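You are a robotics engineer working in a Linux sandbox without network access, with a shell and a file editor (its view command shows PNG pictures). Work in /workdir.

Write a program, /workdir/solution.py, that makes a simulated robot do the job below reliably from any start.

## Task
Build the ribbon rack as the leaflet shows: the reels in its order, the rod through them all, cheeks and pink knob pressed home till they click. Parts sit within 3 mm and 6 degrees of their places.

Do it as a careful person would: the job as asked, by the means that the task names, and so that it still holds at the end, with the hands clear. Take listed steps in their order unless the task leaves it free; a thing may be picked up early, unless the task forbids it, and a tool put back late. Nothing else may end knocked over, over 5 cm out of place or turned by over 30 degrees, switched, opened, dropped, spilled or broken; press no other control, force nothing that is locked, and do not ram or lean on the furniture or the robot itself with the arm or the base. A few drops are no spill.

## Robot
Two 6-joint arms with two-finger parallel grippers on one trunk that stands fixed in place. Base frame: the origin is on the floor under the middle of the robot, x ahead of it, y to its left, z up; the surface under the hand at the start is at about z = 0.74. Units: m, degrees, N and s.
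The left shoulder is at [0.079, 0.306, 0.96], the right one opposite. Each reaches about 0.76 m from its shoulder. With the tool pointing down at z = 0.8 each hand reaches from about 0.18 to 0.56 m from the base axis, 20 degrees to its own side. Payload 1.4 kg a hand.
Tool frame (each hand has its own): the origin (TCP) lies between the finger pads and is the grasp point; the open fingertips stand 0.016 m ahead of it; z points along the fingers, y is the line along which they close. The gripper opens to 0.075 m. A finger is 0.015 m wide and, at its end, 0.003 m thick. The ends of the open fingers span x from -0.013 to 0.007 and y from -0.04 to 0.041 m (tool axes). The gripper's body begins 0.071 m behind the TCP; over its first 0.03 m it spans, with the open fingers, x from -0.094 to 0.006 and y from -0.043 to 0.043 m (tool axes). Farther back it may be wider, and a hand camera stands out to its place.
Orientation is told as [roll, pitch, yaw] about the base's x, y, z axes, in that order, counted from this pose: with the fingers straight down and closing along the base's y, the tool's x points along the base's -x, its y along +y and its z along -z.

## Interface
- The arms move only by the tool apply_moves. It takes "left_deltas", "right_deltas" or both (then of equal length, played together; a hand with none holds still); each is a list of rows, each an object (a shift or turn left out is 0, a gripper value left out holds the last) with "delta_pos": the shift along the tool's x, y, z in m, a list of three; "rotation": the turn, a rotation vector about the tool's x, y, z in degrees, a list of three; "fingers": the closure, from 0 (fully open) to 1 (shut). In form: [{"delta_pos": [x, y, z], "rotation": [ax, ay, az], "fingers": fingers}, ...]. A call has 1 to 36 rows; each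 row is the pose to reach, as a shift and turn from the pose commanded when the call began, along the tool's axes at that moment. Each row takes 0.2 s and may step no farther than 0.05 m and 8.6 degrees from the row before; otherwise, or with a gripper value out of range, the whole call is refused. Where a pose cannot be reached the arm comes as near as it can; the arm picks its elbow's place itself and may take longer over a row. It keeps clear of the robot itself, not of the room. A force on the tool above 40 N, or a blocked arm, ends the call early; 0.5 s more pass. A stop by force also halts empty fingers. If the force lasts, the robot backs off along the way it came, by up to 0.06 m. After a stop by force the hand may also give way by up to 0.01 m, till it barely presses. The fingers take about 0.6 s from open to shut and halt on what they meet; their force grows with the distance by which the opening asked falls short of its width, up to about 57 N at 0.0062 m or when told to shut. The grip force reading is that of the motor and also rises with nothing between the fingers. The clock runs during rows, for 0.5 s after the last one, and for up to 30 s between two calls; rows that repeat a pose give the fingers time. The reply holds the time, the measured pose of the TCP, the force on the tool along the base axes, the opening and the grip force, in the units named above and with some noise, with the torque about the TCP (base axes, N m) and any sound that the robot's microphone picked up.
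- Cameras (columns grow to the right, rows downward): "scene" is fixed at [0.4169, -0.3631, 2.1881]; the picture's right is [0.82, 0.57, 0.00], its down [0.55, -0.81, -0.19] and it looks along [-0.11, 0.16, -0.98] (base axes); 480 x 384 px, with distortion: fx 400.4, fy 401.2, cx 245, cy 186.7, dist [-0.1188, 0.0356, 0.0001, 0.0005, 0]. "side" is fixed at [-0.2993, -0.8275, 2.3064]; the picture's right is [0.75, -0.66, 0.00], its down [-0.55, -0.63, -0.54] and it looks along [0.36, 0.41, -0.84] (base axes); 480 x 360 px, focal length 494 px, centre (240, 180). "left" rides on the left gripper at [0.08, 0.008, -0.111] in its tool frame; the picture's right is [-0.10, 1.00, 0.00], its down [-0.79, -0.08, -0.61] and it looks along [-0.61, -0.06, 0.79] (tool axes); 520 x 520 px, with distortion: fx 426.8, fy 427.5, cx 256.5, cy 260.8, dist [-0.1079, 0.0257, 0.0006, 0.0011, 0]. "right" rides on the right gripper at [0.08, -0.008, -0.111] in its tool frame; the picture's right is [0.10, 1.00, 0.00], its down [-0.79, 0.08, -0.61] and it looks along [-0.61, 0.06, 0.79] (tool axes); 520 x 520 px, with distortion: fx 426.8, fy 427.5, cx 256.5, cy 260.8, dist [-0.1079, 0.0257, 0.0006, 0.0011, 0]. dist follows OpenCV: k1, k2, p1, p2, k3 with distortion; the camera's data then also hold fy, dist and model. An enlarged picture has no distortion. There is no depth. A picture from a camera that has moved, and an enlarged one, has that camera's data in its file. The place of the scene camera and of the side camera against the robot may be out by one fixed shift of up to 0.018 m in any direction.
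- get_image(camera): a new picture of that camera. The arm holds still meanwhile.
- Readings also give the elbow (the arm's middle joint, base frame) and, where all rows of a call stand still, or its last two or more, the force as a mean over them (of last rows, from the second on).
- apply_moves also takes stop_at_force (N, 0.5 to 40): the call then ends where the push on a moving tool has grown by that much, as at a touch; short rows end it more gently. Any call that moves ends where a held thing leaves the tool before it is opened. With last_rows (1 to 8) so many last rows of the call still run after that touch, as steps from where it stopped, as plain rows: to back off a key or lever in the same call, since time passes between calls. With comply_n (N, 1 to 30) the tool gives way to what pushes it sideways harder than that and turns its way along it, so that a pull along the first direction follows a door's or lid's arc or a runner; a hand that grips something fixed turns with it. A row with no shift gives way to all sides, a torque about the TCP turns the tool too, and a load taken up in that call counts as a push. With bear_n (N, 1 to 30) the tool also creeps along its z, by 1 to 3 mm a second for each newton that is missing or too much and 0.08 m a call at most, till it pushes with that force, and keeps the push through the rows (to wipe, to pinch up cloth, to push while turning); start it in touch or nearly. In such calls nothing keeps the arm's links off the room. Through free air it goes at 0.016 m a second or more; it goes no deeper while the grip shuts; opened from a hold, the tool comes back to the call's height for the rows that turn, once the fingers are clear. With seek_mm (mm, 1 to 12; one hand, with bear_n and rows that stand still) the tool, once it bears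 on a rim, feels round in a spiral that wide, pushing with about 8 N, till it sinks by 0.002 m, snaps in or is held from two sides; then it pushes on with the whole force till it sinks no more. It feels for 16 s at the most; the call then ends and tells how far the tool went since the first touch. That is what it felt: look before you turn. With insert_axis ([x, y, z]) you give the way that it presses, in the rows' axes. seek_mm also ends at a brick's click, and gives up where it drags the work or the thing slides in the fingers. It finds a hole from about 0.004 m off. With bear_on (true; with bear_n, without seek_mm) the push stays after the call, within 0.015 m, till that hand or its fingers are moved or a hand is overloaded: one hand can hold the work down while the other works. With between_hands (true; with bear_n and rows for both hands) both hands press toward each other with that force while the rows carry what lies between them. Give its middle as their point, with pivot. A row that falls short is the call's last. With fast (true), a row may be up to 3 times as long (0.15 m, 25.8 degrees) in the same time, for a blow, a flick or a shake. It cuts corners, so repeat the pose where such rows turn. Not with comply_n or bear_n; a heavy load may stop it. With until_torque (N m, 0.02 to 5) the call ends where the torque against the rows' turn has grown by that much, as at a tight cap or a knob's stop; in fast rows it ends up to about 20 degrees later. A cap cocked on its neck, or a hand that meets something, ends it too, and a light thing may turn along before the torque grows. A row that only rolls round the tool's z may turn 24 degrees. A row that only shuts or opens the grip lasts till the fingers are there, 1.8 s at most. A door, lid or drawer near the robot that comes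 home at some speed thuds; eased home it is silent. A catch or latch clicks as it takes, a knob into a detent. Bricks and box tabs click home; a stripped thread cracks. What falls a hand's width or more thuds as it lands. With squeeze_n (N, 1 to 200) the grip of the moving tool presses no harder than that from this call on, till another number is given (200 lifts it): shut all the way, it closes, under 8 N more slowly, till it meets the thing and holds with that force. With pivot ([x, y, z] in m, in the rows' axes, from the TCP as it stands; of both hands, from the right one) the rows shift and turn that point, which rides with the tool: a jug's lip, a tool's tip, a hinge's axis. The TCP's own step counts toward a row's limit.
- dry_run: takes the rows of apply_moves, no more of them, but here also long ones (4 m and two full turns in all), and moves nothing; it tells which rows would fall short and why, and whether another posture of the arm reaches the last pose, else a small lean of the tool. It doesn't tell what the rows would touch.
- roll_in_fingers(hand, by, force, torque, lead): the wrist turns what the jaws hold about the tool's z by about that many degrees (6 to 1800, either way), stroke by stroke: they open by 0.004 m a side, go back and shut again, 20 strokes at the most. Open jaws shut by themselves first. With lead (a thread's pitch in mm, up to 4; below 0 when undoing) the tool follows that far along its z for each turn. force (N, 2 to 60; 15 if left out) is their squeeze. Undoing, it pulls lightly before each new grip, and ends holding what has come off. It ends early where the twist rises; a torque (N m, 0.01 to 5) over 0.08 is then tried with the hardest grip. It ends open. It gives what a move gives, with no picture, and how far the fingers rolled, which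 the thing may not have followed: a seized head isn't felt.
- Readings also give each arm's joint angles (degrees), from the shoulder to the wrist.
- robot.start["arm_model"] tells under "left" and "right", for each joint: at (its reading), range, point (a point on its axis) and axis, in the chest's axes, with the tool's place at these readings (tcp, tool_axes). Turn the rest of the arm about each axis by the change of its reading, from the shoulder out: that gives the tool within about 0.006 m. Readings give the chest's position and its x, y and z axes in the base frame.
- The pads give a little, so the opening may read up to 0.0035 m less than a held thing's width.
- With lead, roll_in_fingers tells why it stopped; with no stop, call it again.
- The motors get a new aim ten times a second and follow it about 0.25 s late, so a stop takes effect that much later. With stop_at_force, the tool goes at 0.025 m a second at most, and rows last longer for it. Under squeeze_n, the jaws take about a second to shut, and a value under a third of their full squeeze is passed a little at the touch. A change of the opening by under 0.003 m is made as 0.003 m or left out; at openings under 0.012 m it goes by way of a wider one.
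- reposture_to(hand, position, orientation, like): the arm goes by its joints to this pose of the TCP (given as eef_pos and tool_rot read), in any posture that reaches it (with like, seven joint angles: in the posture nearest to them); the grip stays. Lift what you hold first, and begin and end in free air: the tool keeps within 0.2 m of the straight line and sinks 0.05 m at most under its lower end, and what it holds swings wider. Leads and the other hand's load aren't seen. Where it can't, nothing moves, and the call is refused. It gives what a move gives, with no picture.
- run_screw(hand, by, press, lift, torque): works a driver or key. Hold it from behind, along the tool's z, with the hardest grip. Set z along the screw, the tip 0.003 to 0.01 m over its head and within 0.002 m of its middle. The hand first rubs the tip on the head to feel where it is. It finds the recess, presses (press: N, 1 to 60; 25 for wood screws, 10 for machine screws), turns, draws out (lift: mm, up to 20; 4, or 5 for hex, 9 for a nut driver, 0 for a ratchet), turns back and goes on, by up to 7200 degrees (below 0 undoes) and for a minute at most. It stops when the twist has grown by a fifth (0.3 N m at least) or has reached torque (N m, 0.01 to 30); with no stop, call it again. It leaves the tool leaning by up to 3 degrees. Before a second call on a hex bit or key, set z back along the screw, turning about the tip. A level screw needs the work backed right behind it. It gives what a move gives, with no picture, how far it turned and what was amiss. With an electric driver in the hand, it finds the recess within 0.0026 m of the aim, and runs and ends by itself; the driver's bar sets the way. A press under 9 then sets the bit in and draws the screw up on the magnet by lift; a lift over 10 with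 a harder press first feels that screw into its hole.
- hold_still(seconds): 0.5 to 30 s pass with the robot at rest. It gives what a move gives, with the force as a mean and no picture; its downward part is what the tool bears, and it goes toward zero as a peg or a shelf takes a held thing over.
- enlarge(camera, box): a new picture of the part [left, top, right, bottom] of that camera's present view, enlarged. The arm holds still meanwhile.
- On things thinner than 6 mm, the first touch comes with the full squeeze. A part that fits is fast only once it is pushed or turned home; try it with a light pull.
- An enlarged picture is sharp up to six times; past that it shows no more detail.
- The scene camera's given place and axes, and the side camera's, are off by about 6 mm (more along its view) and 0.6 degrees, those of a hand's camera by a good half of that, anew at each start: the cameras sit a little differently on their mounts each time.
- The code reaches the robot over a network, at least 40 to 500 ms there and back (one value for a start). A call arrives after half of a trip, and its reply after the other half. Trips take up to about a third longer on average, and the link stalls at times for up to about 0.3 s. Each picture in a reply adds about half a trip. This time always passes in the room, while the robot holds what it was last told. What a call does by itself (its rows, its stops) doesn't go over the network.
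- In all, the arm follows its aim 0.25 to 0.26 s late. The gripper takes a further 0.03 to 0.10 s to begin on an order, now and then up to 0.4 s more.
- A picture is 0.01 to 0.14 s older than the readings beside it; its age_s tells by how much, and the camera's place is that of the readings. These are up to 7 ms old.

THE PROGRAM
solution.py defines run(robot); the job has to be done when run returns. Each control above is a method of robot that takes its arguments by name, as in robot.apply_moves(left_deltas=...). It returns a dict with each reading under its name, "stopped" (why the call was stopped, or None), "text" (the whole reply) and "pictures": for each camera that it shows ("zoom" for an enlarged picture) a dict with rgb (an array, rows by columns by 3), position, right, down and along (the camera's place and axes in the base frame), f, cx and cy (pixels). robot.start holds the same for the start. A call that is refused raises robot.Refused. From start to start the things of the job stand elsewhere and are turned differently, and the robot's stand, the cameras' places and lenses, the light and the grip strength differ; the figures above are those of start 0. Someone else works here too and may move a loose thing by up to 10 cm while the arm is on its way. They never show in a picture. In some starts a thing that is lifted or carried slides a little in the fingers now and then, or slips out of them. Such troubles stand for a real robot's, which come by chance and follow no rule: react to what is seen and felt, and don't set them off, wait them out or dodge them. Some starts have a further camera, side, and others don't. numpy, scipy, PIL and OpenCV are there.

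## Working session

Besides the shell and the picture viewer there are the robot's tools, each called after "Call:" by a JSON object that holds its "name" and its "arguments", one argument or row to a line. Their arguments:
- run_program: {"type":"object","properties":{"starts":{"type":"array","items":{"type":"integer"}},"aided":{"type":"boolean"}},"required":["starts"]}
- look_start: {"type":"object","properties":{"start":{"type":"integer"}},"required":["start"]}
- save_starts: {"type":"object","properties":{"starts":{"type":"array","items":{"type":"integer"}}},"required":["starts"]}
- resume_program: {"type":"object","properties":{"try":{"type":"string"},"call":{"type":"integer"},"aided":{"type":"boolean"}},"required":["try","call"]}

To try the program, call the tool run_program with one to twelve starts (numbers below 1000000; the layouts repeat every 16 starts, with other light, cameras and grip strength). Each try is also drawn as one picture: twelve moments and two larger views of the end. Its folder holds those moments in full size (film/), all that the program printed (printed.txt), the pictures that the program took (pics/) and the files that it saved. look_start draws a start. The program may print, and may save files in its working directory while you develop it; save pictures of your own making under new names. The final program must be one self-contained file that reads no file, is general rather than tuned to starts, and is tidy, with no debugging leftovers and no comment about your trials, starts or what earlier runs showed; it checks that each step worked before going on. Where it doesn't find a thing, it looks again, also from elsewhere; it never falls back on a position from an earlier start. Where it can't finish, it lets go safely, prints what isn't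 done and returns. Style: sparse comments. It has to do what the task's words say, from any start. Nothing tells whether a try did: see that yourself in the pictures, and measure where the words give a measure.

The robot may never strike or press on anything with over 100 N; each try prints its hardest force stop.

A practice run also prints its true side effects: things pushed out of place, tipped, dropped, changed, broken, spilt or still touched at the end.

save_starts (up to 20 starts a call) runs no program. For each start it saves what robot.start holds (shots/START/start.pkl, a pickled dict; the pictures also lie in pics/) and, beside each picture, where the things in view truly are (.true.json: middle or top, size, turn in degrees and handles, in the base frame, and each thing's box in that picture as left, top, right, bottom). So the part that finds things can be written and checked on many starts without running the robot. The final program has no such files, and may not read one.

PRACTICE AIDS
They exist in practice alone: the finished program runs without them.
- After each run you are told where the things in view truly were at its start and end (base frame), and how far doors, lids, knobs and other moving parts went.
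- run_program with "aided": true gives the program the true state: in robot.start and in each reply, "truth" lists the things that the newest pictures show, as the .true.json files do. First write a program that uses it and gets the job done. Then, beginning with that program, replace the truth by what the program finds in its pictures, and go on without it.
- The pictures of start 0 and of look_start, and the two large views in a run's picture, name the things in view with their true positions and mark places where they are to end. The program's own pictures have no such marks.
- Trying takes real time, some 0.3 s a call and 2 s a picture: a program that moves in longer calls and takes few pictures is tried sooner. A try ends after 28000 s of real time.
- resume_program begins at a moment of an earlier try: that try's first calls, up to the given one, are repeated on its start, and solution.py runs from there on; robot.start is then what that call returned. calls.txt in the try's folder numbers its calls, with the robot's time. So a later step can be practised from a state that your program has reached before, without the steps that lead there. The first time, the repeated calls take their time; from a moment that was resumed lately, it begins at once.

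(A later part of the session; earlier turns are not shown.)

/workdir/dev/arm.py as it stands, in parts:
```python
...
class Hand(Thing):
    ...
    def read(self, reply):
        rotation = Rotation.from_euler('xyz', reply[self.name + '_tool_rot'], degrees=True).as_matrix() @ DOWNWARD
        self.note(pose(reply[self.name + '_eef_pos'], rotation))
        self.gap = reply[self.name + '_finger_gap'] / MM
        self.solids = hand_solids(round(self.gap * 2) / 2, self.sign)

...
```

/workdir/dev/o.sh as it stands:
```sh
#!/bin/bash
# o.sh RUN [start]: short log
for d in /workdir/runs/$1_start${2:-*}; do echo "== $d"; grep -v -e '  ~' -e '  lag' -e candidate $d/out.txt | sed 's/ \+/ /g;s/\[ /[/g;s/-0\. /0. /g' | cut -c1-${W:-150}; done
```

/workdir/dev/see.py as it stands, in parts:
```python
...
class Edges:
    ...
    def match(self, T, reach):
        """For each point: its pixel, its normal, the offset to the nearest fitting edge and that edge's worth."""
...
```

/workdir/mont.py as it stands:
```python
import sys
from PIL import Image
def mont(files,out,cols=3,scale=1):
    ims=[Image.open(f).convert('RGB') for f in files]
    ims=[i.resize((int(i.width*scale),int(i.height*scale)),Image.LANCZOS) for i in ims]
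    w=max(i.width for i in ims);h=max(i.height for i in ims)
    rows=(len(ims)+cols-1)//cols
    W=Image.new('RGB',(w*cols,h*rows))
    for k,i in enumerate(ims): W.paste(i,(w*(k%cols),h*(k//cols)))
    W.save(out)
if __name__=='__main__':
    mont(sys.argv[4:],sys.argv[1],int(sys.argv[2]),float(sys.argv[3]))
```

View /workdir/runs/030_start37/film.png

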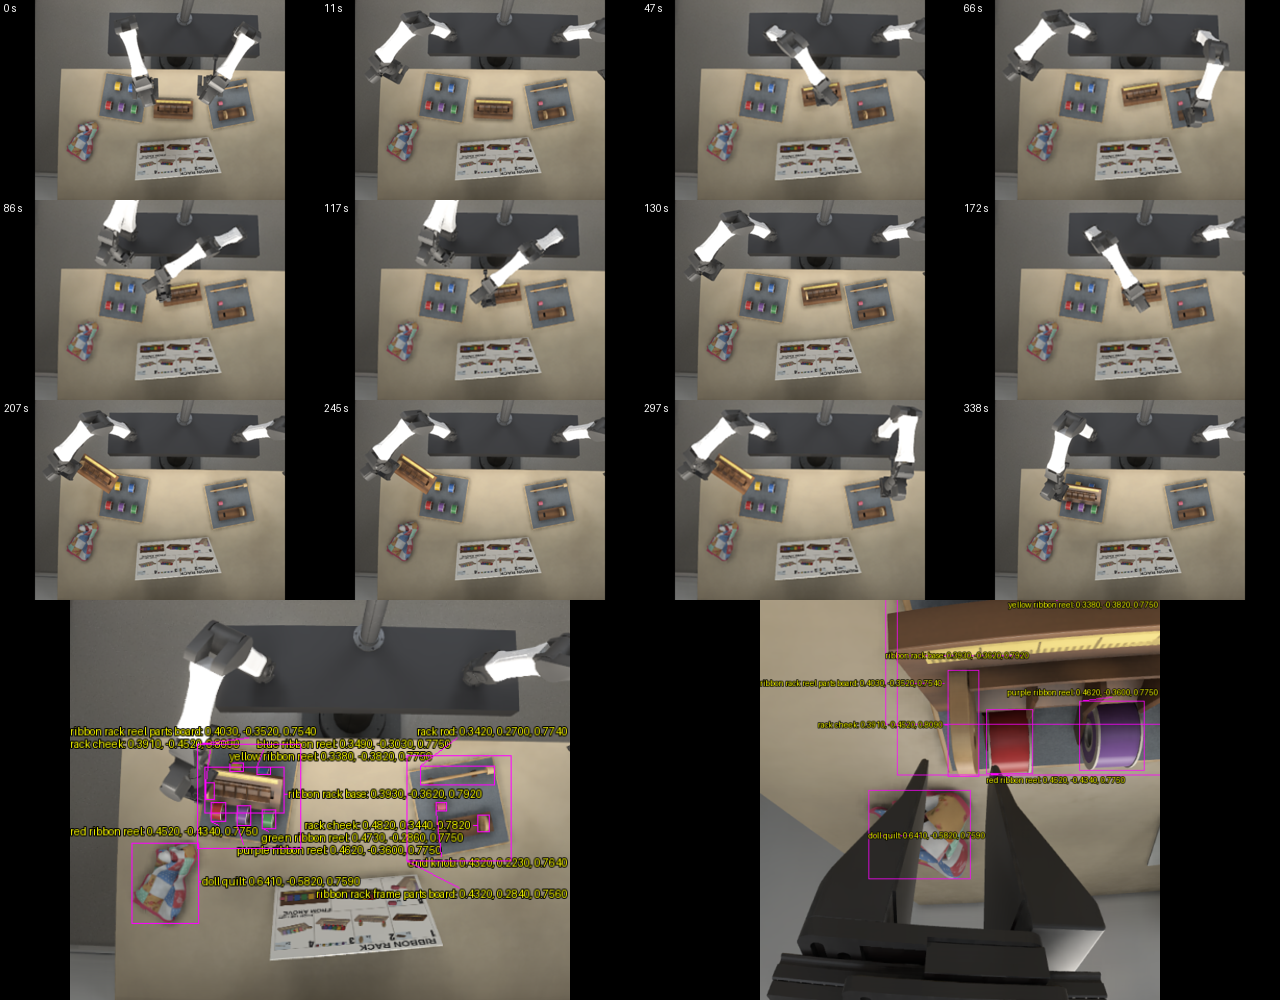

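```bash
cd /workdir; python3 mont.py /tmp/m.png 2 0.85 runs/030_start37/ov_039.jpg runs/030_start37/ov_045.jpg runs/030_start37/ov_053.jpg runs/030_start37/ov_064.jpg; grep -h -B2 ' left \[' runs/030_*/out.txt | grep 'cheek=' | grep -v reel | sed 's/ \+/ /g' | cut -c1-90
```

```text
[22] ~left: frame board=0.83 right cheek=0.92 left cheek=0.85 moved [ 1.2 0.6 -1.7 0.3 0.4
[24] ~left: frame board=0.75 right cheek=0.87 left cheek=0.73 moved [-0.1 -0.5 0.3 0.1 -0.
[29] ~left: right cheek=0.79 moved [-0.9 0.1 0.4 0.1 -4. 0. ] 0.1s
[29] ~left: right cheek=0.40 moved [ 3.5 -0.2 -2.6 -0.2 0. 0.3] 0.1s
[33] ~left: right cheek=0.69 moved [-0.4 0.2 1.9 -0.4 -1.7 0.3] 0.1s
[33] ~left: right cheek=0.69 moved [-0.1 0.1 1.8 -0.3 -0.6 0.2] 0.1s
[51] ~left: base=0.88 right cheek=0.78 moved [ 0.4 -0.3 -0. -0.1 -0. -0. ] 0.3s
[54] ~left: frame board=0.86 left cheek=0.92 moved [-3.1 1.8 -3. 0.5 0.6 -0.2] 0.3s
[56] ~left: frame board=0.85 left cheek=0.88 moved [-0.3 0.5 -0.2 0.1 0. 0.1] 0.2s
[61] ~left: left cheek=0.47 moved [31. 1.9 6.1 0.8 -7.3 -1.9] 0.1s
[61] ~left: left cheek=0.44 moved [ 1.8 0.9 -3.6 0. -0. 0.2] 0.1s
[65] ~left: left cheek=0.33 moved [ 3. 0.4 -4.4 0. -0. 0.2] 0.1s
[65] ~left: left cheek=0.24 moved [ 3.3 0.2 -5.6 -0. -0. 0.1] 0.1s
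[83] ~left: base=0.94 left cheek=0.83 moved [ 0.1 0.8 0.1 0.1 -0. 0. ] 0.3s
[23] ~left: frame board=0.95 right cheek=1.00 left cheek=0.89 moved [ 4.3 -3. -0.6 -0.5 -1
[25] ~left: frame board=0.93 right cheek=0.96 left cheek=0.78 moved [ 0.3 0. 0.4 -0. -0.1 
[30] ~left: right cheek=0.89 moved [ 0.1 0. -0.5 -0.1 0. 0.4] 0.1s
[34] ~left: right cheek=0.85 moved [ 0. 0. -0.1 0. -0.1 0. ] 0.0s
[34] ~left: right cheek=0.86 moved [-0.5 0. 0.3 -0. -1.1 -0.1] 0.1s
[50] ~left: base=0.92 right cheek=0.92 moved [ 1. -0.2 0.2 -0.1 -0.2 0. ] 0.3s
[53] ~left: frame board=0.94 left cheek=0.88 moved [-4.2 4.7 -3.3 0.6 0.8 0.3] 0.2s
[55] ~left: frame board=0.91 left cheek=0.93 moved [-0.3 0.7 -0.7 0.1 0.1 0.1] 0.2s
[60] ~left: left cheek=0.80 moved [-0.6 0.1 0.9 0. 1.7 0.1] 0.1s
[60] ~left: left cheek=0.80 moved [-0.6 0.1 0.9 0. 1.7 0.1] 0.1s
[64] ~left: left cheek=0.88 moved [-0. 0. -0. -0. 0. 0.] 0.0s
[81] ~left: base=0.93 left cheek=0.85 moved [ 1. 0.7 -0.2 -0. -0.2 0. ] 0.3s
[23] ~left: frame board=0.90 right cheek=1.00 left cheek=0.85 moved [-1.1 -1.5 1.7 1. 0.3 
[25] ~left: frame board=0.90 right cheek=0.98 left cheek=0.85 moved [ 0. -0.3 0. -0. -0. -
[42] ~left: right cheek=0.97 moved [ 0.3 -0.1 -0.9 -0. -0.8 -0.1] 0.1s
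[58] ~right: right cheek=0.85 moved [ 0.7 0.1 0.4 0.1 -0.2 -0.2] 0.1s
[81] ~right: base=0.95 right cheek=0.96 moved [ 0.9 -0.8 -0.4 0. 0. -0.1] 0.2s
[84] ~left: frame board=0.92 left cheek=0.95 moved [ 0.2 1.4 1.3 0.9 -0.1 0.5] 0.3s
[86] ~left: frame board=0.92 left cheek=0.94 moved [ 0.2 -0.7 0.1 0.1 -0. 0. ] 0.2s
[91] ~left: left cheek=0.95 moved [-1.7 0.1 -1.4 0. 0.5 0.5] 0.1s
[95] ~left: left cheek=0.88 moved [ 0.2 -0. -0.4 -0. -0.3 0. ] 0.0s
[113] ~left: base=0.92 left cheek=0.92 moved [ 1.3 1.7 -0.4 0. -0.2 0.1] 0.3s
[11] ~left: frame board=0.86 right cheek=0.92 left cheek=0.78 moved [ 8. -9.7 -3.3 -1.3 -1
[13] ~left: frame board=0.88 right cheek=0.97 left cheek=0.82 moved [-0. 0.8 0.1 0.1 -0. 0
[18] ~left: right cheek=0.82 moved [-0.1 0.1 -0.2 0.4 0.1 0.5] 0.1s
[18] ~left: right cheek=0.85 moved [ 0. 0. -0.7 0.4 -0.3 0.5] 0.1s
[22] ~left: right cheek=0.80 moved [-0.4 0. -0.1 -0.2 -1.4 -0.1] 0.1s
[22] ~left: right cheek=0.84 moved [-0.3 0. -0.1 -0.2 -1.5 -0. ] 0.1s
[40] ~left: base=0.90 right cheek=0.89 moved [ 0.5 0.2 0.4 -0.1 -0.1 0.1] 0.3s
[43] ~left: frame board=0.90 left cheek=0.92 moved [-3.5 1.9 0.1 0.5 0.4 -0. ] 0.3s
[45] ~left: frame board=0.89 left cheek=0.97 moved [-0.3 0.2 -0.1 0.1 0. -0. ] 0.2s
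[48] ~left: frame board=0.89 left cheek=0.98 moved [-0.2 -0.8 -0.1 -0.1 0. -0.1] 0.3s
[53] ~left: left cheek=0.92 moved [-0.2 -0. -0.1 -0. 0.1 0.1] 0.1s
[57] ~left: left cheek=0.89 moved [-0.1 0. 0.1 -0. -0.1 -0. ] 0.0s
[75] ~left: base=0.91 left cheek=0.99 moved [ 1.3 1.7 -0.1 0.1 -0.3 0.2] 0.3s
[78] ~left: base=0.82 right cheek=0.83 left cheek=0.49 moved [-0.5 -3.3 0.8 -0.1 -0. -0.1]
[80] ~left: base=0.84 right cheek=0.83 moved [ 0.1 0.2 -0.1 -0.1 0. -0. ] 0.4s
[242] ~left: base=0.81 left cheek=0.49 moved [-0.3 0.2 -0.5 0. -0.1 -0.1] 0.7s
[251] ~left: base=0.76 left cheek=0.46 moved [ 0.3 0.4 -0.6 0.1 -0. 0. ] 0.5s
[22] ~left: frame board=0.85 right cheek=0.87 left cheek=0.91 moved [-2.9 0.3 1.6 -0.1 -0.
[24] ~left: frame board=0.82 right cheek=0.98 left cheek=0.90 moved [-0.2 0.4 0.2 0. -0. 0
[29] ~left: right cheek=0.83 moved [-0.8 0.2 1. 0.3 -2. -0.1] 0.1s
[29] ~left: right cheek=0.86 moved [-0. 0.1 0.6 0.4 0.9 -0.1] 0.1s
[33] ~left: right cheek=0.70 moved [-4.7 0.2 2.1 -0.1 1.2 -1. ] 0.1s
[33] ~left: right cheek=0.69 moved [-2.6 0.2 -0.9 0.7 5.2 -0.5] 0.1s
[51] ~left: base=0.91 right cheek=0.75 moved [-0.4 -0.9 -0.1 -0.1 0. -0.1] 0.3s
[54] ~left: frame board=0.82 left cheek=0.85 moved [-1.4 3.1 0.1 0.3 0.3 0.1] 0.2s
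[56] ~left: frame board=0.77 left cheek=0.86 moved [ 0.4 0.6 0.1 0.1 -0. 0.1] 0.2s
[61] ~left: left cheek=0.82 moved [-0.1 0.2 0.7 -0.1 0.3 0.3] 0.1s
[61] ~left: left cheek=0.87 moved [-0.8 0.1 1. -0.3 0.8 -0.3] 0.1s
[65] ~left: left cheek=0.79 moved [-1.4 -0.1 0.7 -0.1 -0.5 -0.6] 0.1s
[65] ~left: left cheek=0.77 moved [-1.3 -0.1 0.7 -0.1 -0.4 -0.6] 0.1s
[83] ~left: base=0.87 left cheek=0.80 moved [ 0.5 -0. 0.5 -0.1 -0.1 0. ] 0.3s
[86] ~left: base=0.85 right cheek=0.71 left cheek=0.71 moved [-2.3 -1.8 1.4 -0.2 0.2 -0.2]
[88] ~left: base=0.91 right cheek=0.62 left cheek=0.81 moved [0.6 1.1 0.3 0.1 0. 0.2] 0.4s
[23] ~left: frame board=0.73 right cheek=0.82 left cheek=0.90 moved [ 20.9 -11.6 3. -2.1 -
[25] ~left: frame board=0.72 right cheek=0.84 left cheek=0.87 moved [-0.5 -0.9 0.3 -0. -0.
[28] ~left: frame board=0.68 right cheek=0.72 left cheek=0.87 moved [ 0.4 0.8 1.2 0.1 -0.1
[33] ~left: right cheek=0.73 moved [-4.1 0.1 -2.6 0.3 -1.9 -0.5] 0.1s
[33] ~left: right cheek=0.75 moved [-2.5 0. -3.3 0.3 -2.4 -0.2] 0.1s
[37] ~left: right cheek=0.81 moved [-2.6 0. -1. -0.1 -5.2 -0.3] 0.1s
[37] ~left: right cheek=0.78 moved [-4. 0.1 -0.2 -0.1 -5.7 -0.5] 0.1s
[22] ~left: frame board=0.86 right cheek=0.93 left cheek=0.88 moved [-3.8 1.3 -1.3 0.4 0.3
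[24] ~left: frame board=0.79 right cheek=0.90 left cheek=0.67 moved [ 0.1 -0.3 0.3 0.1 -0.
[29] ~left: right cheek=0.79 moved [-0.1 0.1 -0.1 0.2 -1.3 -0.1] 0.1s
[29] ~left: right cheek=0.78 moved [ 0.4 0. -0.2 0.2 0.4 -0.1] 0.1s
[33] ~left: right cheek=0.74 moved [-2. 0.1 0.5 0. 0.3 -0.4] 0.1s
[33] ~left: right cheek=0.72 moved [-1.6 0.1 0.5 -0.1 -0.6 -0.2] 0.1s
[50] ~left: base=0.87 right cheek=0.76 moved [ 0. -0.3 0.2 -0.1 0. -0. ] 0.3s
[53] ~left: frame board=0.90 left cheek=0.91 moved [-4.6 1.9 -1.8 0.2 0.7 0.2] 0.3s
[55] ~left: frame board=0.90 left cheek=0.87 moved [ 0.2 -0.6 -0.3 0.1 0. -0. ] 0.2s
[60] ~left: left cheek=0.48 moved [25.3 0.3 11.9 -1. -6.2 0.8] 0.1s
[60] ~left: left cheek=0.50 moved [25.6 0.1 11.9 -1.4 -5.4 0.6] 0.1s
[64] ~left: left cheek=0.66 moved [ 1.7 -0.1 -0.7 0.1 1. 0.3] 0.1s
[64] ~left: left cheek=0.66 moved [ 1.6 -0.1 -1. 0.1 0.4 0.3] 0.1s
[82] ~left: base=0.93 left cheek=0.91 moved [-0.2 -0. 0.2 0. -0. 0.1] 0.3s
[23] ~left: frame board=0.87 right cheek=0.99 left cheek=0.73 moved [-8.6 4.8 -1.9 -0.5 2.
[25] ~left: frame board=0.88 right cheek=0.95 left cheek=0.74 moved [ 0.5 -1.5 -0.5 -0.1 0
[28] ~left: frame board=0.87 right cheek=0.95 left cheek=0.86 moved [ 0. 0.5 -0.6 0. 0. -0
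[33] ~left: right cheek=0.83 moved [-0.3 0.1 -0.7 -0.1 2.8 -0. ] 0.1s
[33] ~left: right cheek=0.82 moved [-0.5 0.1 -0.2 -0.1 3.9 -0.1] 0.1s
[36] ~left: right cheek=0.76 moved [-0.3 0. -0.6 -0.2 -3.1 0. ] 0.1s
[36] ~left: right cheek=0.79 moved [-0.5 0. -0.6 -0.3 -3.8 0.1] 0.1s
[54] ~left: base=0.88 right cheek=0.89 moved [-0.1 0.1 -0.4 -0. 0. 0. ] 0.3s
[56] ~left: frame board=0.85 left cheek=0.85 moved [-4. 3.4 -3.9 0.6 0.8 -0.2] 0.3s
[58] ~left: frame board=0.84 left cheek=0.96 moved [ 0.2 -0.2 0.8 0.1 -0. 0.1] 0.2s
[63] ~left: left cheek=0.83 moved [ 0.6 -0.1 0.1 -0.2 0.3 -0.3] 0.1s
[63] ~left: left cheek=0.86 moved [ 0.5 -0.1 0.1 -0.3 -0. -0.3] 0.1s
[67] ~left: left cheek=0.86 moved [-0. 0. 0.1 0. 0.2 -0. ] 0.0s
[85] ~left: base=0.91 left cheek=0.86 moved [ 0.5 0.2 -0.5 0. -0.1 -0. ] 0.3s
[22] ~left: frame board=0.89 right cheek=1.00 left cheek=0.78 moved [-5.3 3.8 -0.2 0.8 -0.
[24] ~left: frame board=0.89 right cheek=0.97 left cheek=0.85 moved [ 0.1 0.6 -0.3 0. -0. 
[27] ~left: frame board=0.84 right cheek=0.90 left cheek=0.76 moved [ 0. -0.1 0.1 0. 0. 0.
[32] ~left: right cheek=0.92 moved [-0.2 -0. -0.5 0. -0.3 -0.2] 0.1s
[36] ~left: right cheek=0.79 moved [-3.6 -0. -1.9 0.2 -2. -0.7] 0.1s
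[36] ~left: right cheek=0.72 moved [-2.6 0.1 -2.5 0.5 0.7 -0.1] 0.1s
[53] ~left: base=0.91 right cheek=0.80 moved [ 0.6 -0.2 0.1 -0.1 -0. 0.1] 0.2s
[56] ~left: frame board=0.94 left cheek=1.00 moved [-5.2 4.4 -0.6 0.4 0.6 0.1] 0.2s
[58] ~left: frame board=0.94 left cheek=0.91 moved [ 0.4 -0. -0.3 0.1 -0. -0. ] 0.2s
[63] ~left: left cheek=0.86 moved [-0.5 0.1 -0.5 0.5 0.2 -0.1] 0.0s
[67] ~left: left cheek=0.76 moved [ 1.1 -0.2 -1.9 0.1 0.3 -0. ] 0.1s
[67] ~left: left cheek=0.76 moved [ 0.7 -0.1 -1.2 -0. 0.4 -0. ] 0.1s
[85] ~left: base=0.94 left cheek=0.94 moved [-0.1 -0.3 0.3 -0. 0. -0. ] 0.3s
[11] ~left: frame board=0.90 right cheek=1.00 left cheek=0.84 moved [-3.5 -1.4 -3.3 -1.7 2
[13] ~left: frame board=0.91 right cheek=0.96 left cheek=0.77 moved [ 0.6 0.3 -0.1 -0.1 0.
[18] ~left: right cheek=0.78 moved [-1.3 0. -2.5 -0.1 0.2 -0.6] 0.0s
[18] ~left: right cheek=0.89 moved [-0.7 0.1 -6.8 -0.1 -5.8 0.2] 0.1s
[22] ~left: right cheek=0.82 moved [-0.2 0.1 -4. -0.1 -8.2 0.8] 0.1s
[22] ~left: right cheek=0.78 moved [ 0.5 0.1 -3.8 0. -6. 1. ] 0.1s
[39] ~left: base=0.85 right cheek=0.98 moved [ 1. 1.3 -0.5 -0. -0. 0.2] 0.2s
[42] ~left: frame board=0.93 left cheek=0.94 moved [-2. -1.2 -1.8 0.1 0.4 -0. ] 0.2s
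[44] ~left: frame board=0.91 left cheek=0.98 moved [ 0.2 -0.1 0.6 0. -0.1 -0. ] 0.2s
[49] ~left: left cheek=0.81 moved [ 0.2 -0.1 -1.3 0.4 -0.8 -0.1] 0.1s
[49] ~left: left cheek=0.80 moved [-0.2 -0.1 -1. 0.3 -1.2 -0.1] 0.1s
[53] ~left: left cheek=0.84 moved [ 0.6 -0. 0.4 -0. 0.2 -0. ] 0.1s
[53] ~left: left cheek=0.83 moved [ 0. 0. 0.8 -0.1 -0.9 -0.1] 0.1s
[71] ~left: base=0.94 left cheek=0.98 moved [ 0.7 0.3 -0.3 -0.1 -0.1 0. ] 0.3s
[74] ~left: base=0.85 right cheek=0.84 left cheek=0.55 moved [ 0.2 -1.5 2.3 -0.1 -0.1 0. ]
[76] ~left: base=0.86 right cheek=0.86 moved [-0. 0.3 -0.2 0.1 0. 0.1] 0.3s
```

View /tmp/m.png

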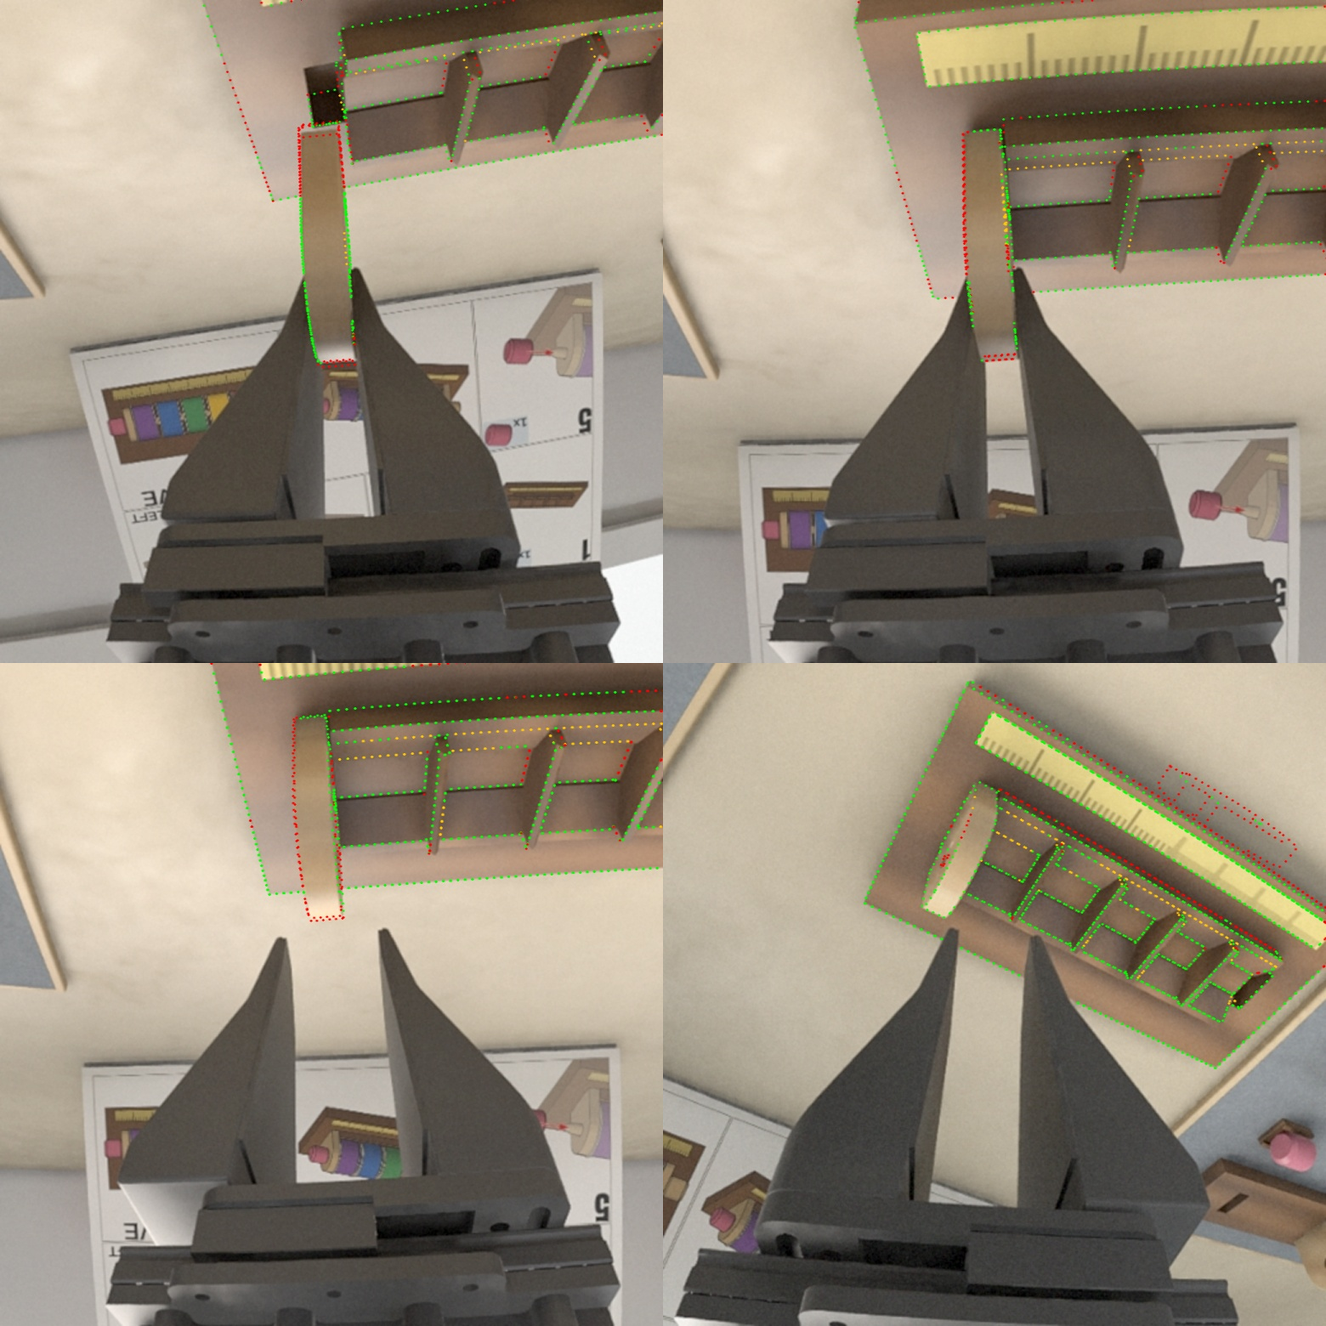

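```bash
cd /workdir/dev; for s in 30 31 32 33 34 38 42 44 45; do echo "-- $s"; W=150 ./o.sh 030 $s > /tmp/l.txt; python3 - <<'E'
import re
L=open('/tmp/l.txt').read().split('\n');cur=None;out=[]
for l in L:
    m=re.match(r'\[(\d+)\] (\w+) ?(.*)',l)
    if not m: continue
    n,k,r=m.groups()
    if k=='route': out.append([r.split()[0]+('' if 'True' in r else '(relay)'),0,0,[]])
    if not out: continue
    if k=='hover': out[-1][1]+=1
    if k=='aim': out[-1][1]+=1
    if k=='fed': out[-1][2]+=1
    if k=='press': out[-1][3]=[r.split()[0]]
    if k=='SETBACK': out[-1][0]+='!'
print(' '.join(f"{a}:{b}/{c}"+(f"@{d[0]}" if d else '') for a,b,c,d in out))
E
done; W=130 ./o.sh 030 32 | sed -n '2,22p'
```

```text
-- 30
right:1/1@20 left:1/1@20 red:1/1 yellow:1/1 green:1/1 blue:1/1 purple:1/1 rod:1/8 knob(relay):0/0 knob:3/2@20
-- 31
right:1/1@14 left:1/1@17 red:1/1 yellow:1/1 green:1/1 blue:1/1 purple:1/1 rod(relay):0/0 rod:1/10 knob(relay):0/0 knob:3/2@20
-- 32
right!:0/0 right:1/1@20 left:1/1@20 red:1/1 yellow:1/1 green:1/1 blue:1/1 purple:1/1 knob(relay):0/0 rod:1/8 knob:3/2@20
-- 33
right:1/1@20 left:1/1@20 red:1/1 yellow:1/1 green:1/1 blue:1/1 purple:1/1 rod(relay):0/0 rod:7/12 knob(relay):0/0 knob:1/2@20
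-- 34
right:1/1@20 left:1/1@20 red:1/1 yellow:1/1 green:1/1 blue:1/1 purple:1/1 rod(relay):0/0 rod:1/7 knob(relay):0/0 knob:4/2@17
-- 38
right:1/1@17 left:1/1@20 red:1/1 yellow:1/1 green:1/1 blue:1/1 purple:1/1 rod(relay):0/0 rod:1/7 knob(relay):0/0 knob:2/2@20
-- 42
right:1/1@20 left:1/1@20 red:1/1 yellow:1/1 green:1/1 blue:1/1 purple:2/2 rod(relay):0/0 rod:2/8 knob(relay):0/0 knob:1/2@20
-- 44
right:1/1@17 left:1/1@20 red:1/1 yellow:1/1 green:1/1 blue:1/1 purple:1/1 knob(relay):0/0 rod(relay):0/0 rod:2/8 knob:1/2@20
-- 45
right:1/1@17 left:1/1@20 red:1/1 yellow:1/1 green:1/1 blue:1/1 purple:1/1 knob(relay):0/0 rod(relay):0/0 rod:2/10 knob:2/2@14
[9] station 247 16.9 27.0 -> 3.5 inf 24.4 [457.8 -137.9] 0 [382.8 -62.9] -30
[9] handle right 4.0 yaw -0 lean 15 slope 0
[14] reach [-0.8 1.5 -0.9 -0.1 0. 0. ]
[15] grasped base 2.6 [-2.1 1.1 -2.2 0.1 -0.2 0. ]
[20] drawn [5.5 -3.3 -0.3 0. 0. 0.2]
[20] route right cheek 4.5 4.5 left yaw -12 lean 20 slope 0 9.8 True
[26] reach [0.3 -2.2 0.3 0.3 0.1 0.2]
[27] grasped right cheek 9.6 [-0.9 -1.9 -0.7 0.3 -0.3 0.5]
[30] SETBACK the right cheek cannot be set in its place in this grip
[40] lay right cheek 3.9 [312. 46.8 783. ] [-7.2 6.9 0. ] yaw 46 lean 21 slope -0
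[48] laid right cheek [-0.2 -2.6 0.1 0.1 0. -0.1]
[48] route right cheek 0.1 0.1 right yaw 46 lean 10 slope 0 9.8 True
[54] reach [-0.4 2.4 -1.1 -0.6 -0.1 0. ]
[55] grasped right cheek 9.6 [-1.5 1.5 -2.6 -0.4 -0.2 0.1]
[66] hover [-0.2 -1.1 0.8 0. -0.3 0. ]
[67] corner [-5.1 -2. -2. ]
[68] corner [3.7 0.6 -5.4]
[69] corner [3. 2. -10.7]
[71] fed [0. 0.1 1.5 0.1 -0.3 0.4]
[72] press 8 15.4 [0.5 -1.1 1.1]
[73] press 11 23.0 [0.5 -0.2 2.1]
```

```bash
cd /workdir/dev; for s in 31 33 42 45; do echo "-- $s"; W=130 ./o.sh 030 $s | sed -n '/route rod/,$p' | grep -e ' fed ' -e SETBACK | sed 's/ hand.*//'; done
```

```text
-- 31
[220] fed 180.0 [-0.6 181.6 2. 0.3 0.7 0.3] base [-0.3 0.6 0.1]
[223] fed 145.0 [-0.4 146.7 3.4 0.7 -0.1 0.2] base [-0.1 -0.5 -0.1]
[226] fed 110.0 [-0.2 110.8 2.5 0.6 -0.4 0. ] base [0.2 -0.1 0.1]
[229] fed 75.0 [-0.6 76.5 1.6 0.5 -0.3 0.1] base [0.2 -0.4 0. ]
[232] fed 42.0 [-0.9 51.3 1. 0.2 0. 0.7] base [0.1 -0.2 -0.1]
[235] fed 8.0 [-0.5 34.3 -0.3 0.2 0.2 1.4] base [1.4 1.4 0.5]
[241] fed 8.0 [-0.5 25.8 0.9 0.1 0. 0.9] base [-0.5 -1.1 -0.2]
[247] fed 8.0 [-0.9 29.7 1.5 0.5 -0.2 1.5] base [0. -1.5 -0.1]
[253] fed 8.0 [-0.2 18.4 0.9 0. 0.1 0. ] base [-0.4 -0.9 -0.1]
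[256] fed -1.0 [-0.5 4.8 0.4 0.1 -0.2 0.2] base [0.1 -0.6 0. ]
[294] fed -1.0 [0.1 2.1 0.2 0. -0.1 0. ] base [0. -0.3 0. ]
[305] fed [0.4 -1.2 0.5 -0.3 -0.7 -0.1] [0.8 1.7 0.3 0.2 0.1 0.1]
-- 33
[221] fed 180.0 [-4.3 208.3 0.2 0.3 0. 0.4] base [1.3 -18.2 -0.2]
[230] fed 180.0 [-15.7 208.8 -3.1 -0.3 0.2 2.9] base [3.2 -14.5 -1.9]
[239] fed 180.0 [-16.1 209.7 0.3 0.2 0.4 3.5] base [1.1 -8.3 -1. ]
[248] fed 180.0 [-6.8 210.5 -0.7 0.2 0.8 0.9] base [0.4 -7.7 -0.8]
[260] fed 179.9 [-0.1 181.2 5. 1. -0.1 0.3] base [-0.5 -0.7 -0.1]
[263] fed 145.0 [0.2 146.6 3.4 0.7 -0.2 0. ] base [0.1 -0.3 0.1]
[266] fed 110.0 [-0.3 110.1 3.5 0.9 -0.2 0.2] base [0. 0.4 -0.1]
[269] fed 75.0 [0.3 76.6 2.1 0.4 -0.6 -0.1] base [0.3 -0.3 -0.1]
[272] fed 42.0 [0.3 42.8 1.4 0.5 -0.3 0. ] base [0.1 0.4 -0.1]
[275] fed 8.0 [-0.3 21.8 0.5 0.7 0. 0.3] base [0.2 0.7 0.1]
[278] fed -1.0 [-0.4 6. 0.2 0.5 0.2 0.2] base [0.3 0.2 0.1]
[281] fed -1.0 [-0.4 4. 0.2 0.6 0.1 0.3] base [0. -0.1 0.1]
[322] fed -1.0 [-0.3 2.1 0.4 0. 0. 0.1] base [-0.4 0.1 0.2]
[327] fed [0.4 -0.9 0.4 0.5 -0.3 -0.2] [1.1 1.4 -0.2 0. 0.2 0.3]
-- 42
[232] fed 180.0 [-6.2 207.2 0.2 1.4 0. 1. ] base [2.2 -18.8 -0.6]
[241] fed 180.0 [-2.1 180.4 -2.3 -1.3 0.5 0.5] base [-0.3 -0.5 0. ]
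[244] fed 145.0 [-0.6 146.1 2.4 0.1 0.1 0.2] base [0.1 -0.3 0. ]
[247] fed 110.0 [1.4 110.7 4.1 1. -0.5 -0.2] base [0. 0.5 0.1]
[250] fed 75.0 [0.1 73.6 3.1 1. -0.2 0.3] base [0.2 -0.2 0. ]
[253] fed 42.0 [0.6 42. 1.9 0.7 -0.2 0.1] base [-0.5 0. 0. ]
[256] fed 8.0 [0.3 18.6 0.5 0.2 -0.2 0.5] base [0.4 -0.3 -0.1]
[259] fed -1.0 [0.1 2.5 0.3 0.1 -0.2 0.3] base [0.4 0.1 0.1]
[297] fed -1.0 [-0.1 2.1 0.2 -0.3 -0.2 -0.2] base [-0.1 -0.1 0.1]
[302] fed [0.4 -1.2 -0.4 0.2 0.3 -0.6] [-0.2 2.9 -0.5 -0.1 0.1 -0.2]
-- 45
[226] fed 180.0 [-6.7 207.1 -1.5 0.2 0.5 1.1] base [2.3 -16.2 -0.4]
[235] fed 180.0 [-0.3 184.2 -2.3 -1.1 0.2 0.1] base [-1.1 -4.6 0.1]
[238] fed 145.0 [-1.2 148.3 1.9 0.2 0.3 0.3] base [-0.2 -0.3 0.1]
[241] fed 110.0 [-0.8 112.1 1.9 0.4 0. 0.3] base [-0.1 0.1 -0.1]
[244] fed 75.0 [-0.2 77.6 1.1 0.3 0.1 0.1] base [0. -0.1 0.1]
[247] fed 42.0 [-0.1 59.3 -1.6 -1.3 0. 0.5] base [0.5 -0.7 0.5]
[253] fed 42.0 [-0.4 59.3 -1.8 -1.7 0.2 0.8] base [0.3 -0.4 0.1]
[259] fed 42.0 [-1.5 51.7 1.4 0.4 0.3 1.2] base [-0.4 -0.9 -0.3]
[262] fed 8.0 [-0.2 22.7 1.2 0.6 0.1 0.3] base [-0.3 0.2 -0.1]
[265] fed -1.0 [-0.3 4.7 0.7 0.3 0. 0.2] base [0.1 -0.1 0. ]
[287] fed -1.0 [-0.2 2.2 0.1 0.1 -0.2 0.2] base [0.5 -0.3 -0.2]
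[295] fed [0.6 -1. 0.6 0.6 0. -0.4] [0.1 1.6 0.1 0.5 0.1 0.5]
```

```bash
cd /workdir; grep -v -e '  lag' runs/030_start33/out.txt | sed 's/ \+/ /g;s/\[ /[/g;s/-0\. /0. /g' | awk -F'[][]' '$2>=212 && $2<=260' | sed 's/\(red\|yellow\|green\|blue\|purple\) reel=[0-9.]* //g' | cut -c1-150; ls runs/030_start33/ov_2[12]*
```

```text
[212] ~right: base=0.86 left cheek=0.95 moved [4.4 1.3 0.1 0.1 -0.3 -0.1] 0.5s
[215] ~left: base=0.73 left cheek=0.44 moved [0.4 -0.5 -0.5 0. 0.3 0.1] 0.8s
[215] ~left: rod=0.79 moved [0. 0.1 0. -0.1 0. 0. ] 0.1s
[215] ~left: rod=0.81 moved [0. 0.1 0. -0.1 0. 0. ] 0.1s
[215] ~left: rod=0.82 moved [0. 0.1 0. -0.1 -0.1 0. ] 0.1s
[215] ~left: rod=0.82 moved [0. 0.1 0. -0.1 -0.1 0. ] 0.1s
[215] aim [-2.7 1.4 -1. ] [-2.4 1.4 -0.6 0.1 -0.3 -0.1]
[218] ~left: base=0.69 left cheek=0.56 moved [-0.5 -0.6 -0.6 0. 0.1 -0.1] 0.8s
[218] ~left: rod=0.75 moved [0. 0. 0. 0. 0. -0.] 0.1s
[218] ~left: rod=0.83 moved [0. 0.1 0. 0. -0.1 0. ] 0.1s
[218] ~left: rod=0.80 moved [0. 0.1 0. 0. -0.1 0. ] 0.1s
[218] ~left: rod=0.80 moved [0. 0.1 0. 0. -0.1 0. ] 0.1s
[218] aim [-0.6 1.8 -1.4] [-2.2 1.8 0.1 0.4 -0.1 0.4]
[220] ~right: base=0.89 left cheek=0.88 moved [1.3 -18.5 -0.5 -0.1 0. -0.2] 0.5s
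[220] ~right: rod=0.95 moved [-0.3 0. -0.3 -0.5 0.1 0.3] 0.1s
[221] ~left: base=0.62 left cheek=0.40 moved [-1.2 -1.1 0.6 0.1 0.2 -0.1] 0.8s
[221] ~left: rod=0.82 moved [-0.1 0. 0.1 -1.9 -0.1 -0.5] 0.1s
[221] fed 180.0 [-4.3 208.3 0.2 0.3 0. 0.4] base [1.3 -18.2 -0.2] hand [-4.4 0. 14.5] [50.5 0.2 -26.5]
[223] ~right: base=0.88 left cheek=0.85 moved [-0.1 0. -0.1 0. 0. 0. ] 0.4s
[223] ~right: rod=0.95 moved [1.3 -0.7 0. 1.3 -0.2 -0.3] 0.0s
[224] ~left: base=0.65 left cheek=0.47 moved [-0.1 0.1 -0.9 0.2 0. -0.1] 0.8s
[224] ~left: rod=0.77 moved [0. -0.1 0.3 -1.3 -0.1 0. ] 0.1s
[227] ~left: base=0.70 left cheek=0.46 moved [1.2 0. 0. 0.1 -0.2 0. ] 0.6s
[227] ~left: rod=0.80 moved [0. 0.1 0. -0.1 -0.1 0. ] 0.0s
[227] ~left: rod=0.81 moved [0. 0.1 0.1 -0.1 -0.1 0. ] 0.1s
[227] ~left: rod=0.79 moved [0. 0.1 0.1 -0.1 -0.1 0. ] 0.1s
[227] ~left: rod=0.77 moved [0. 0.1 0.1 -0.2 0. 0. ] 0.1s
[227] aim [-0.5 0.3 -0.1] [-1.1 0.3 -0.2 0. -0.2 0.1]
[229] ~right: base=0.85 left cheek=0.88 moved [3.3 -14.6 -0.2 0. 0. -1.9] 0.5s
[229] ~right: rod=0.96 moved [0.3 1.8 0.8 -0.9 0. 0.6] 0.1s
[230] ~left: base=0.71 left cheek=0.40 moved [1.2 -1. 2. -0.3 0.1 0.3] 0.8s
[230] ~left: rod=0.82 moved [0. 0.2 -0.1 -1.5 0. -0.2] 0.0s
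[230] fed 180.0 [-15.7 208.8 -3.1 -0.3 0.2 2.9] base [3.2 -14.5 -1.9] hand [-4.5 0. 14.5] [51.8 0.3 -23.9]
[232] ~right: base=0.85 left cheek=0.84 moved [-0.4 0. -0.1 0. 0. 0. ] 0.3s
[232] ~right: rod=0.91 moved [1.6 -1.3 0. 1. -0.2 -0.3] 0.0s
[233] ~left: base=0.76 left cheek=0.66 moved [0.6 0. -0.3 0. 0.1 0. ] 0.8s
[233] ~left: rod=0.83 moved [0. 0.2 0.3 -0.9 0. 0. ] 0.1s
[236] ~left: base=0.71 left cheek=0.39 moved [0.2 -0.3 0. 0. 0. -0.1] 0.8s
[236] ~left: rod=0.90 moved [0. 0.2 0.1 0. 0. 0. ] 0.1s
[236] aim [-0.5 0.5 -0.3] [-1.2 0.5 0.9 0.3 -0.3 0.2]
[238] ~right: base=0.88 left cheek=0.78 moved [1. -7.9 0. 0. 0. -1.1] 0.4s
[238] ~right: rod=0.90 moved [-1.5 2.9 0.3 -2.2 0.4 1.3] 0.0s
[239] ~left: base=0.72 left cheek=0.38 moved [3.6 0.4 0.8 -0.1 0.1 0.7] 0.7s
[239] ~left: rod=0.88 moved [0. 0.5 -0.4 -2. -0.1 -0.2] 0.1s
[239] fed 180.0 [-16.1 209.7 0.3 0.2 0.4 3.5] base [1.1 -8.3 -1. ] hand [-4.4 0.1 14.2] [53.7 0.2 -19.1]
[241] ~right: base=0.86 left cheek=0.76 moved [0. -0.1 0. 0. 0. 0. ] 0.3s
[241] ~right: rod=0.91 moved [1.1 -0.7 0.3 1.1 -0.2 -0.4] 0.0s
[242] ~left: base=0.81 left cheek=0.49 moved [-0.3 0.2 -0.5 0. -0.1 -0.1] 0.7s
[242] ~left: rod=0.91 moved [0. -0.2 0.1 -1.1 0. 0.1] 0.0s
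[245] ~left: base=0.75 left cheek=0.56 moved [1.1 0. 0.4 0. -0.2 0. ] 0.8s
[245] ~left: rod=0.94 moved [0. 0.1 0.1 0. 0. 0. ] 0.1s
[245] aim [-0.5 2.1 1.3] [-1.2 2.1 1.9 0.2 -0.1 0.2]
[247] ~right: base=0.86 left cheek=0.78 moved [0.6 -7.8 0. 0. 0. -0.8] 0.3s
[247] ~right: rod=0.95 moved [0.9 1.1 0.7 -2.3 -0.1 1. ] 0.0s
[248] ~left: base=0.78 left cheek=0.55 moved [3.6 -0.4 2. -0.3 -0.1 0.6] 0.7s
[248] ~left: rod=0.91 moved [-0.1 0.5 -0.6 -1.9 0. -0.3] 0.1s
[248] fed 180.0 [-6.8 210.5 -0.7 0.2 0.8 0.9] base [0.4 -7.7 -0.8] hand [-4.5 0. 14.3] [55.2 0.2 -14.2]
[250] ~right: base=0.88 left cheek=0.76 moved [-0.2 0. 0. 0. 0. 0. ] 0.3s
[250] ~right: rod=0.92 moved [1. -0.9 0. 1.2 -0.1 -0.3] 0.0s
[251] ~left: base=0.76 left cheek=0.46 moved [0.3 0.4 -0.6 0.1 0. 0. ] 0.5s
[251] ~left: rod=0.89 moved [0. -0.2 0.1 -1.3 0. 0. ] 0.0s
[254] ~left: base=0.64 left cheek=0.73 moved [1.2 0.2 0.3 0. -0.1 0.1] 0.5s
[254] ~left: base=0.67 left cheek=0.62 moved [1. 0.1 0.2 0. -0.1 0. ] 0.5s
[254] ~left: rod=0.91 moved [0. 0.1 0.1 -0.1 0. 0. ] 0.0s
[254] aim [-2.6 2.7 -0.8] [-2.9 2.7 0.1 0.2 0.4 0.1]
[257] ~left: base=0.79 left cheek=0.62 moved [-0.5 -0.2 0. 0. 0. -0.1] 0.7s
[257] ~left: rod=0.93 moved [0. 0. 0. 0. 0. 0.] 0.1s
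[257] aim [0.6 2.5 -1.2] [-0.2 2.5 0.3 0.4 -0.2 0.2]
[259] ~right: base=0.88 left cheek=0.84 moved [-0.6 -0.5 0.2 0.1 0. -0.2] 0.4s
[259] ~right: rod=0.95 moved [-0.5 -0.7 -0.9 -0.2 0.1 0. ] 0.1s
[260] ~left: base=0.64 left cheek=0.84 moved [-0.5 -0.1 0. 0. -0.1 0. ] 0.7s
[260] ~left: rod=0.92 moved [0. 0. 0. -0.1 0.1 0. ] 0.1s
[260] fed 179.9 [-0.1 181.2 5. 1. -0.1 0.3] base [-0.5 -0.7 -0.1] hand [-4.5 0. 14.5] [55.3 0.2 -13.8]
runs/030_start33/ov_210.jpg
runs/030_start33/ov_212.jpg
runs/030_start33/ov_215.jpg
runs/030_start33/ov_218.jpg
runs/030_start33/ov_220.jpg
runs/030_start33/ov_221.jpg
runs/030_start33/ov_223.jpg
runs/030_start33/ov_224.jpg
runs/030_start33/ov_227.jpg
runs/030_start33/ov_229.jpg
```

```bash
cd /workdir; python3 mont.py /tmp/m.png 2 0.85 runs/030_start33/ov_218.jpg runs/030_start33/ov_220.jpg runs/030_start33/ov_227.jpg runs/030_start33/ov_229.jpg
```

```text
(no output)
```

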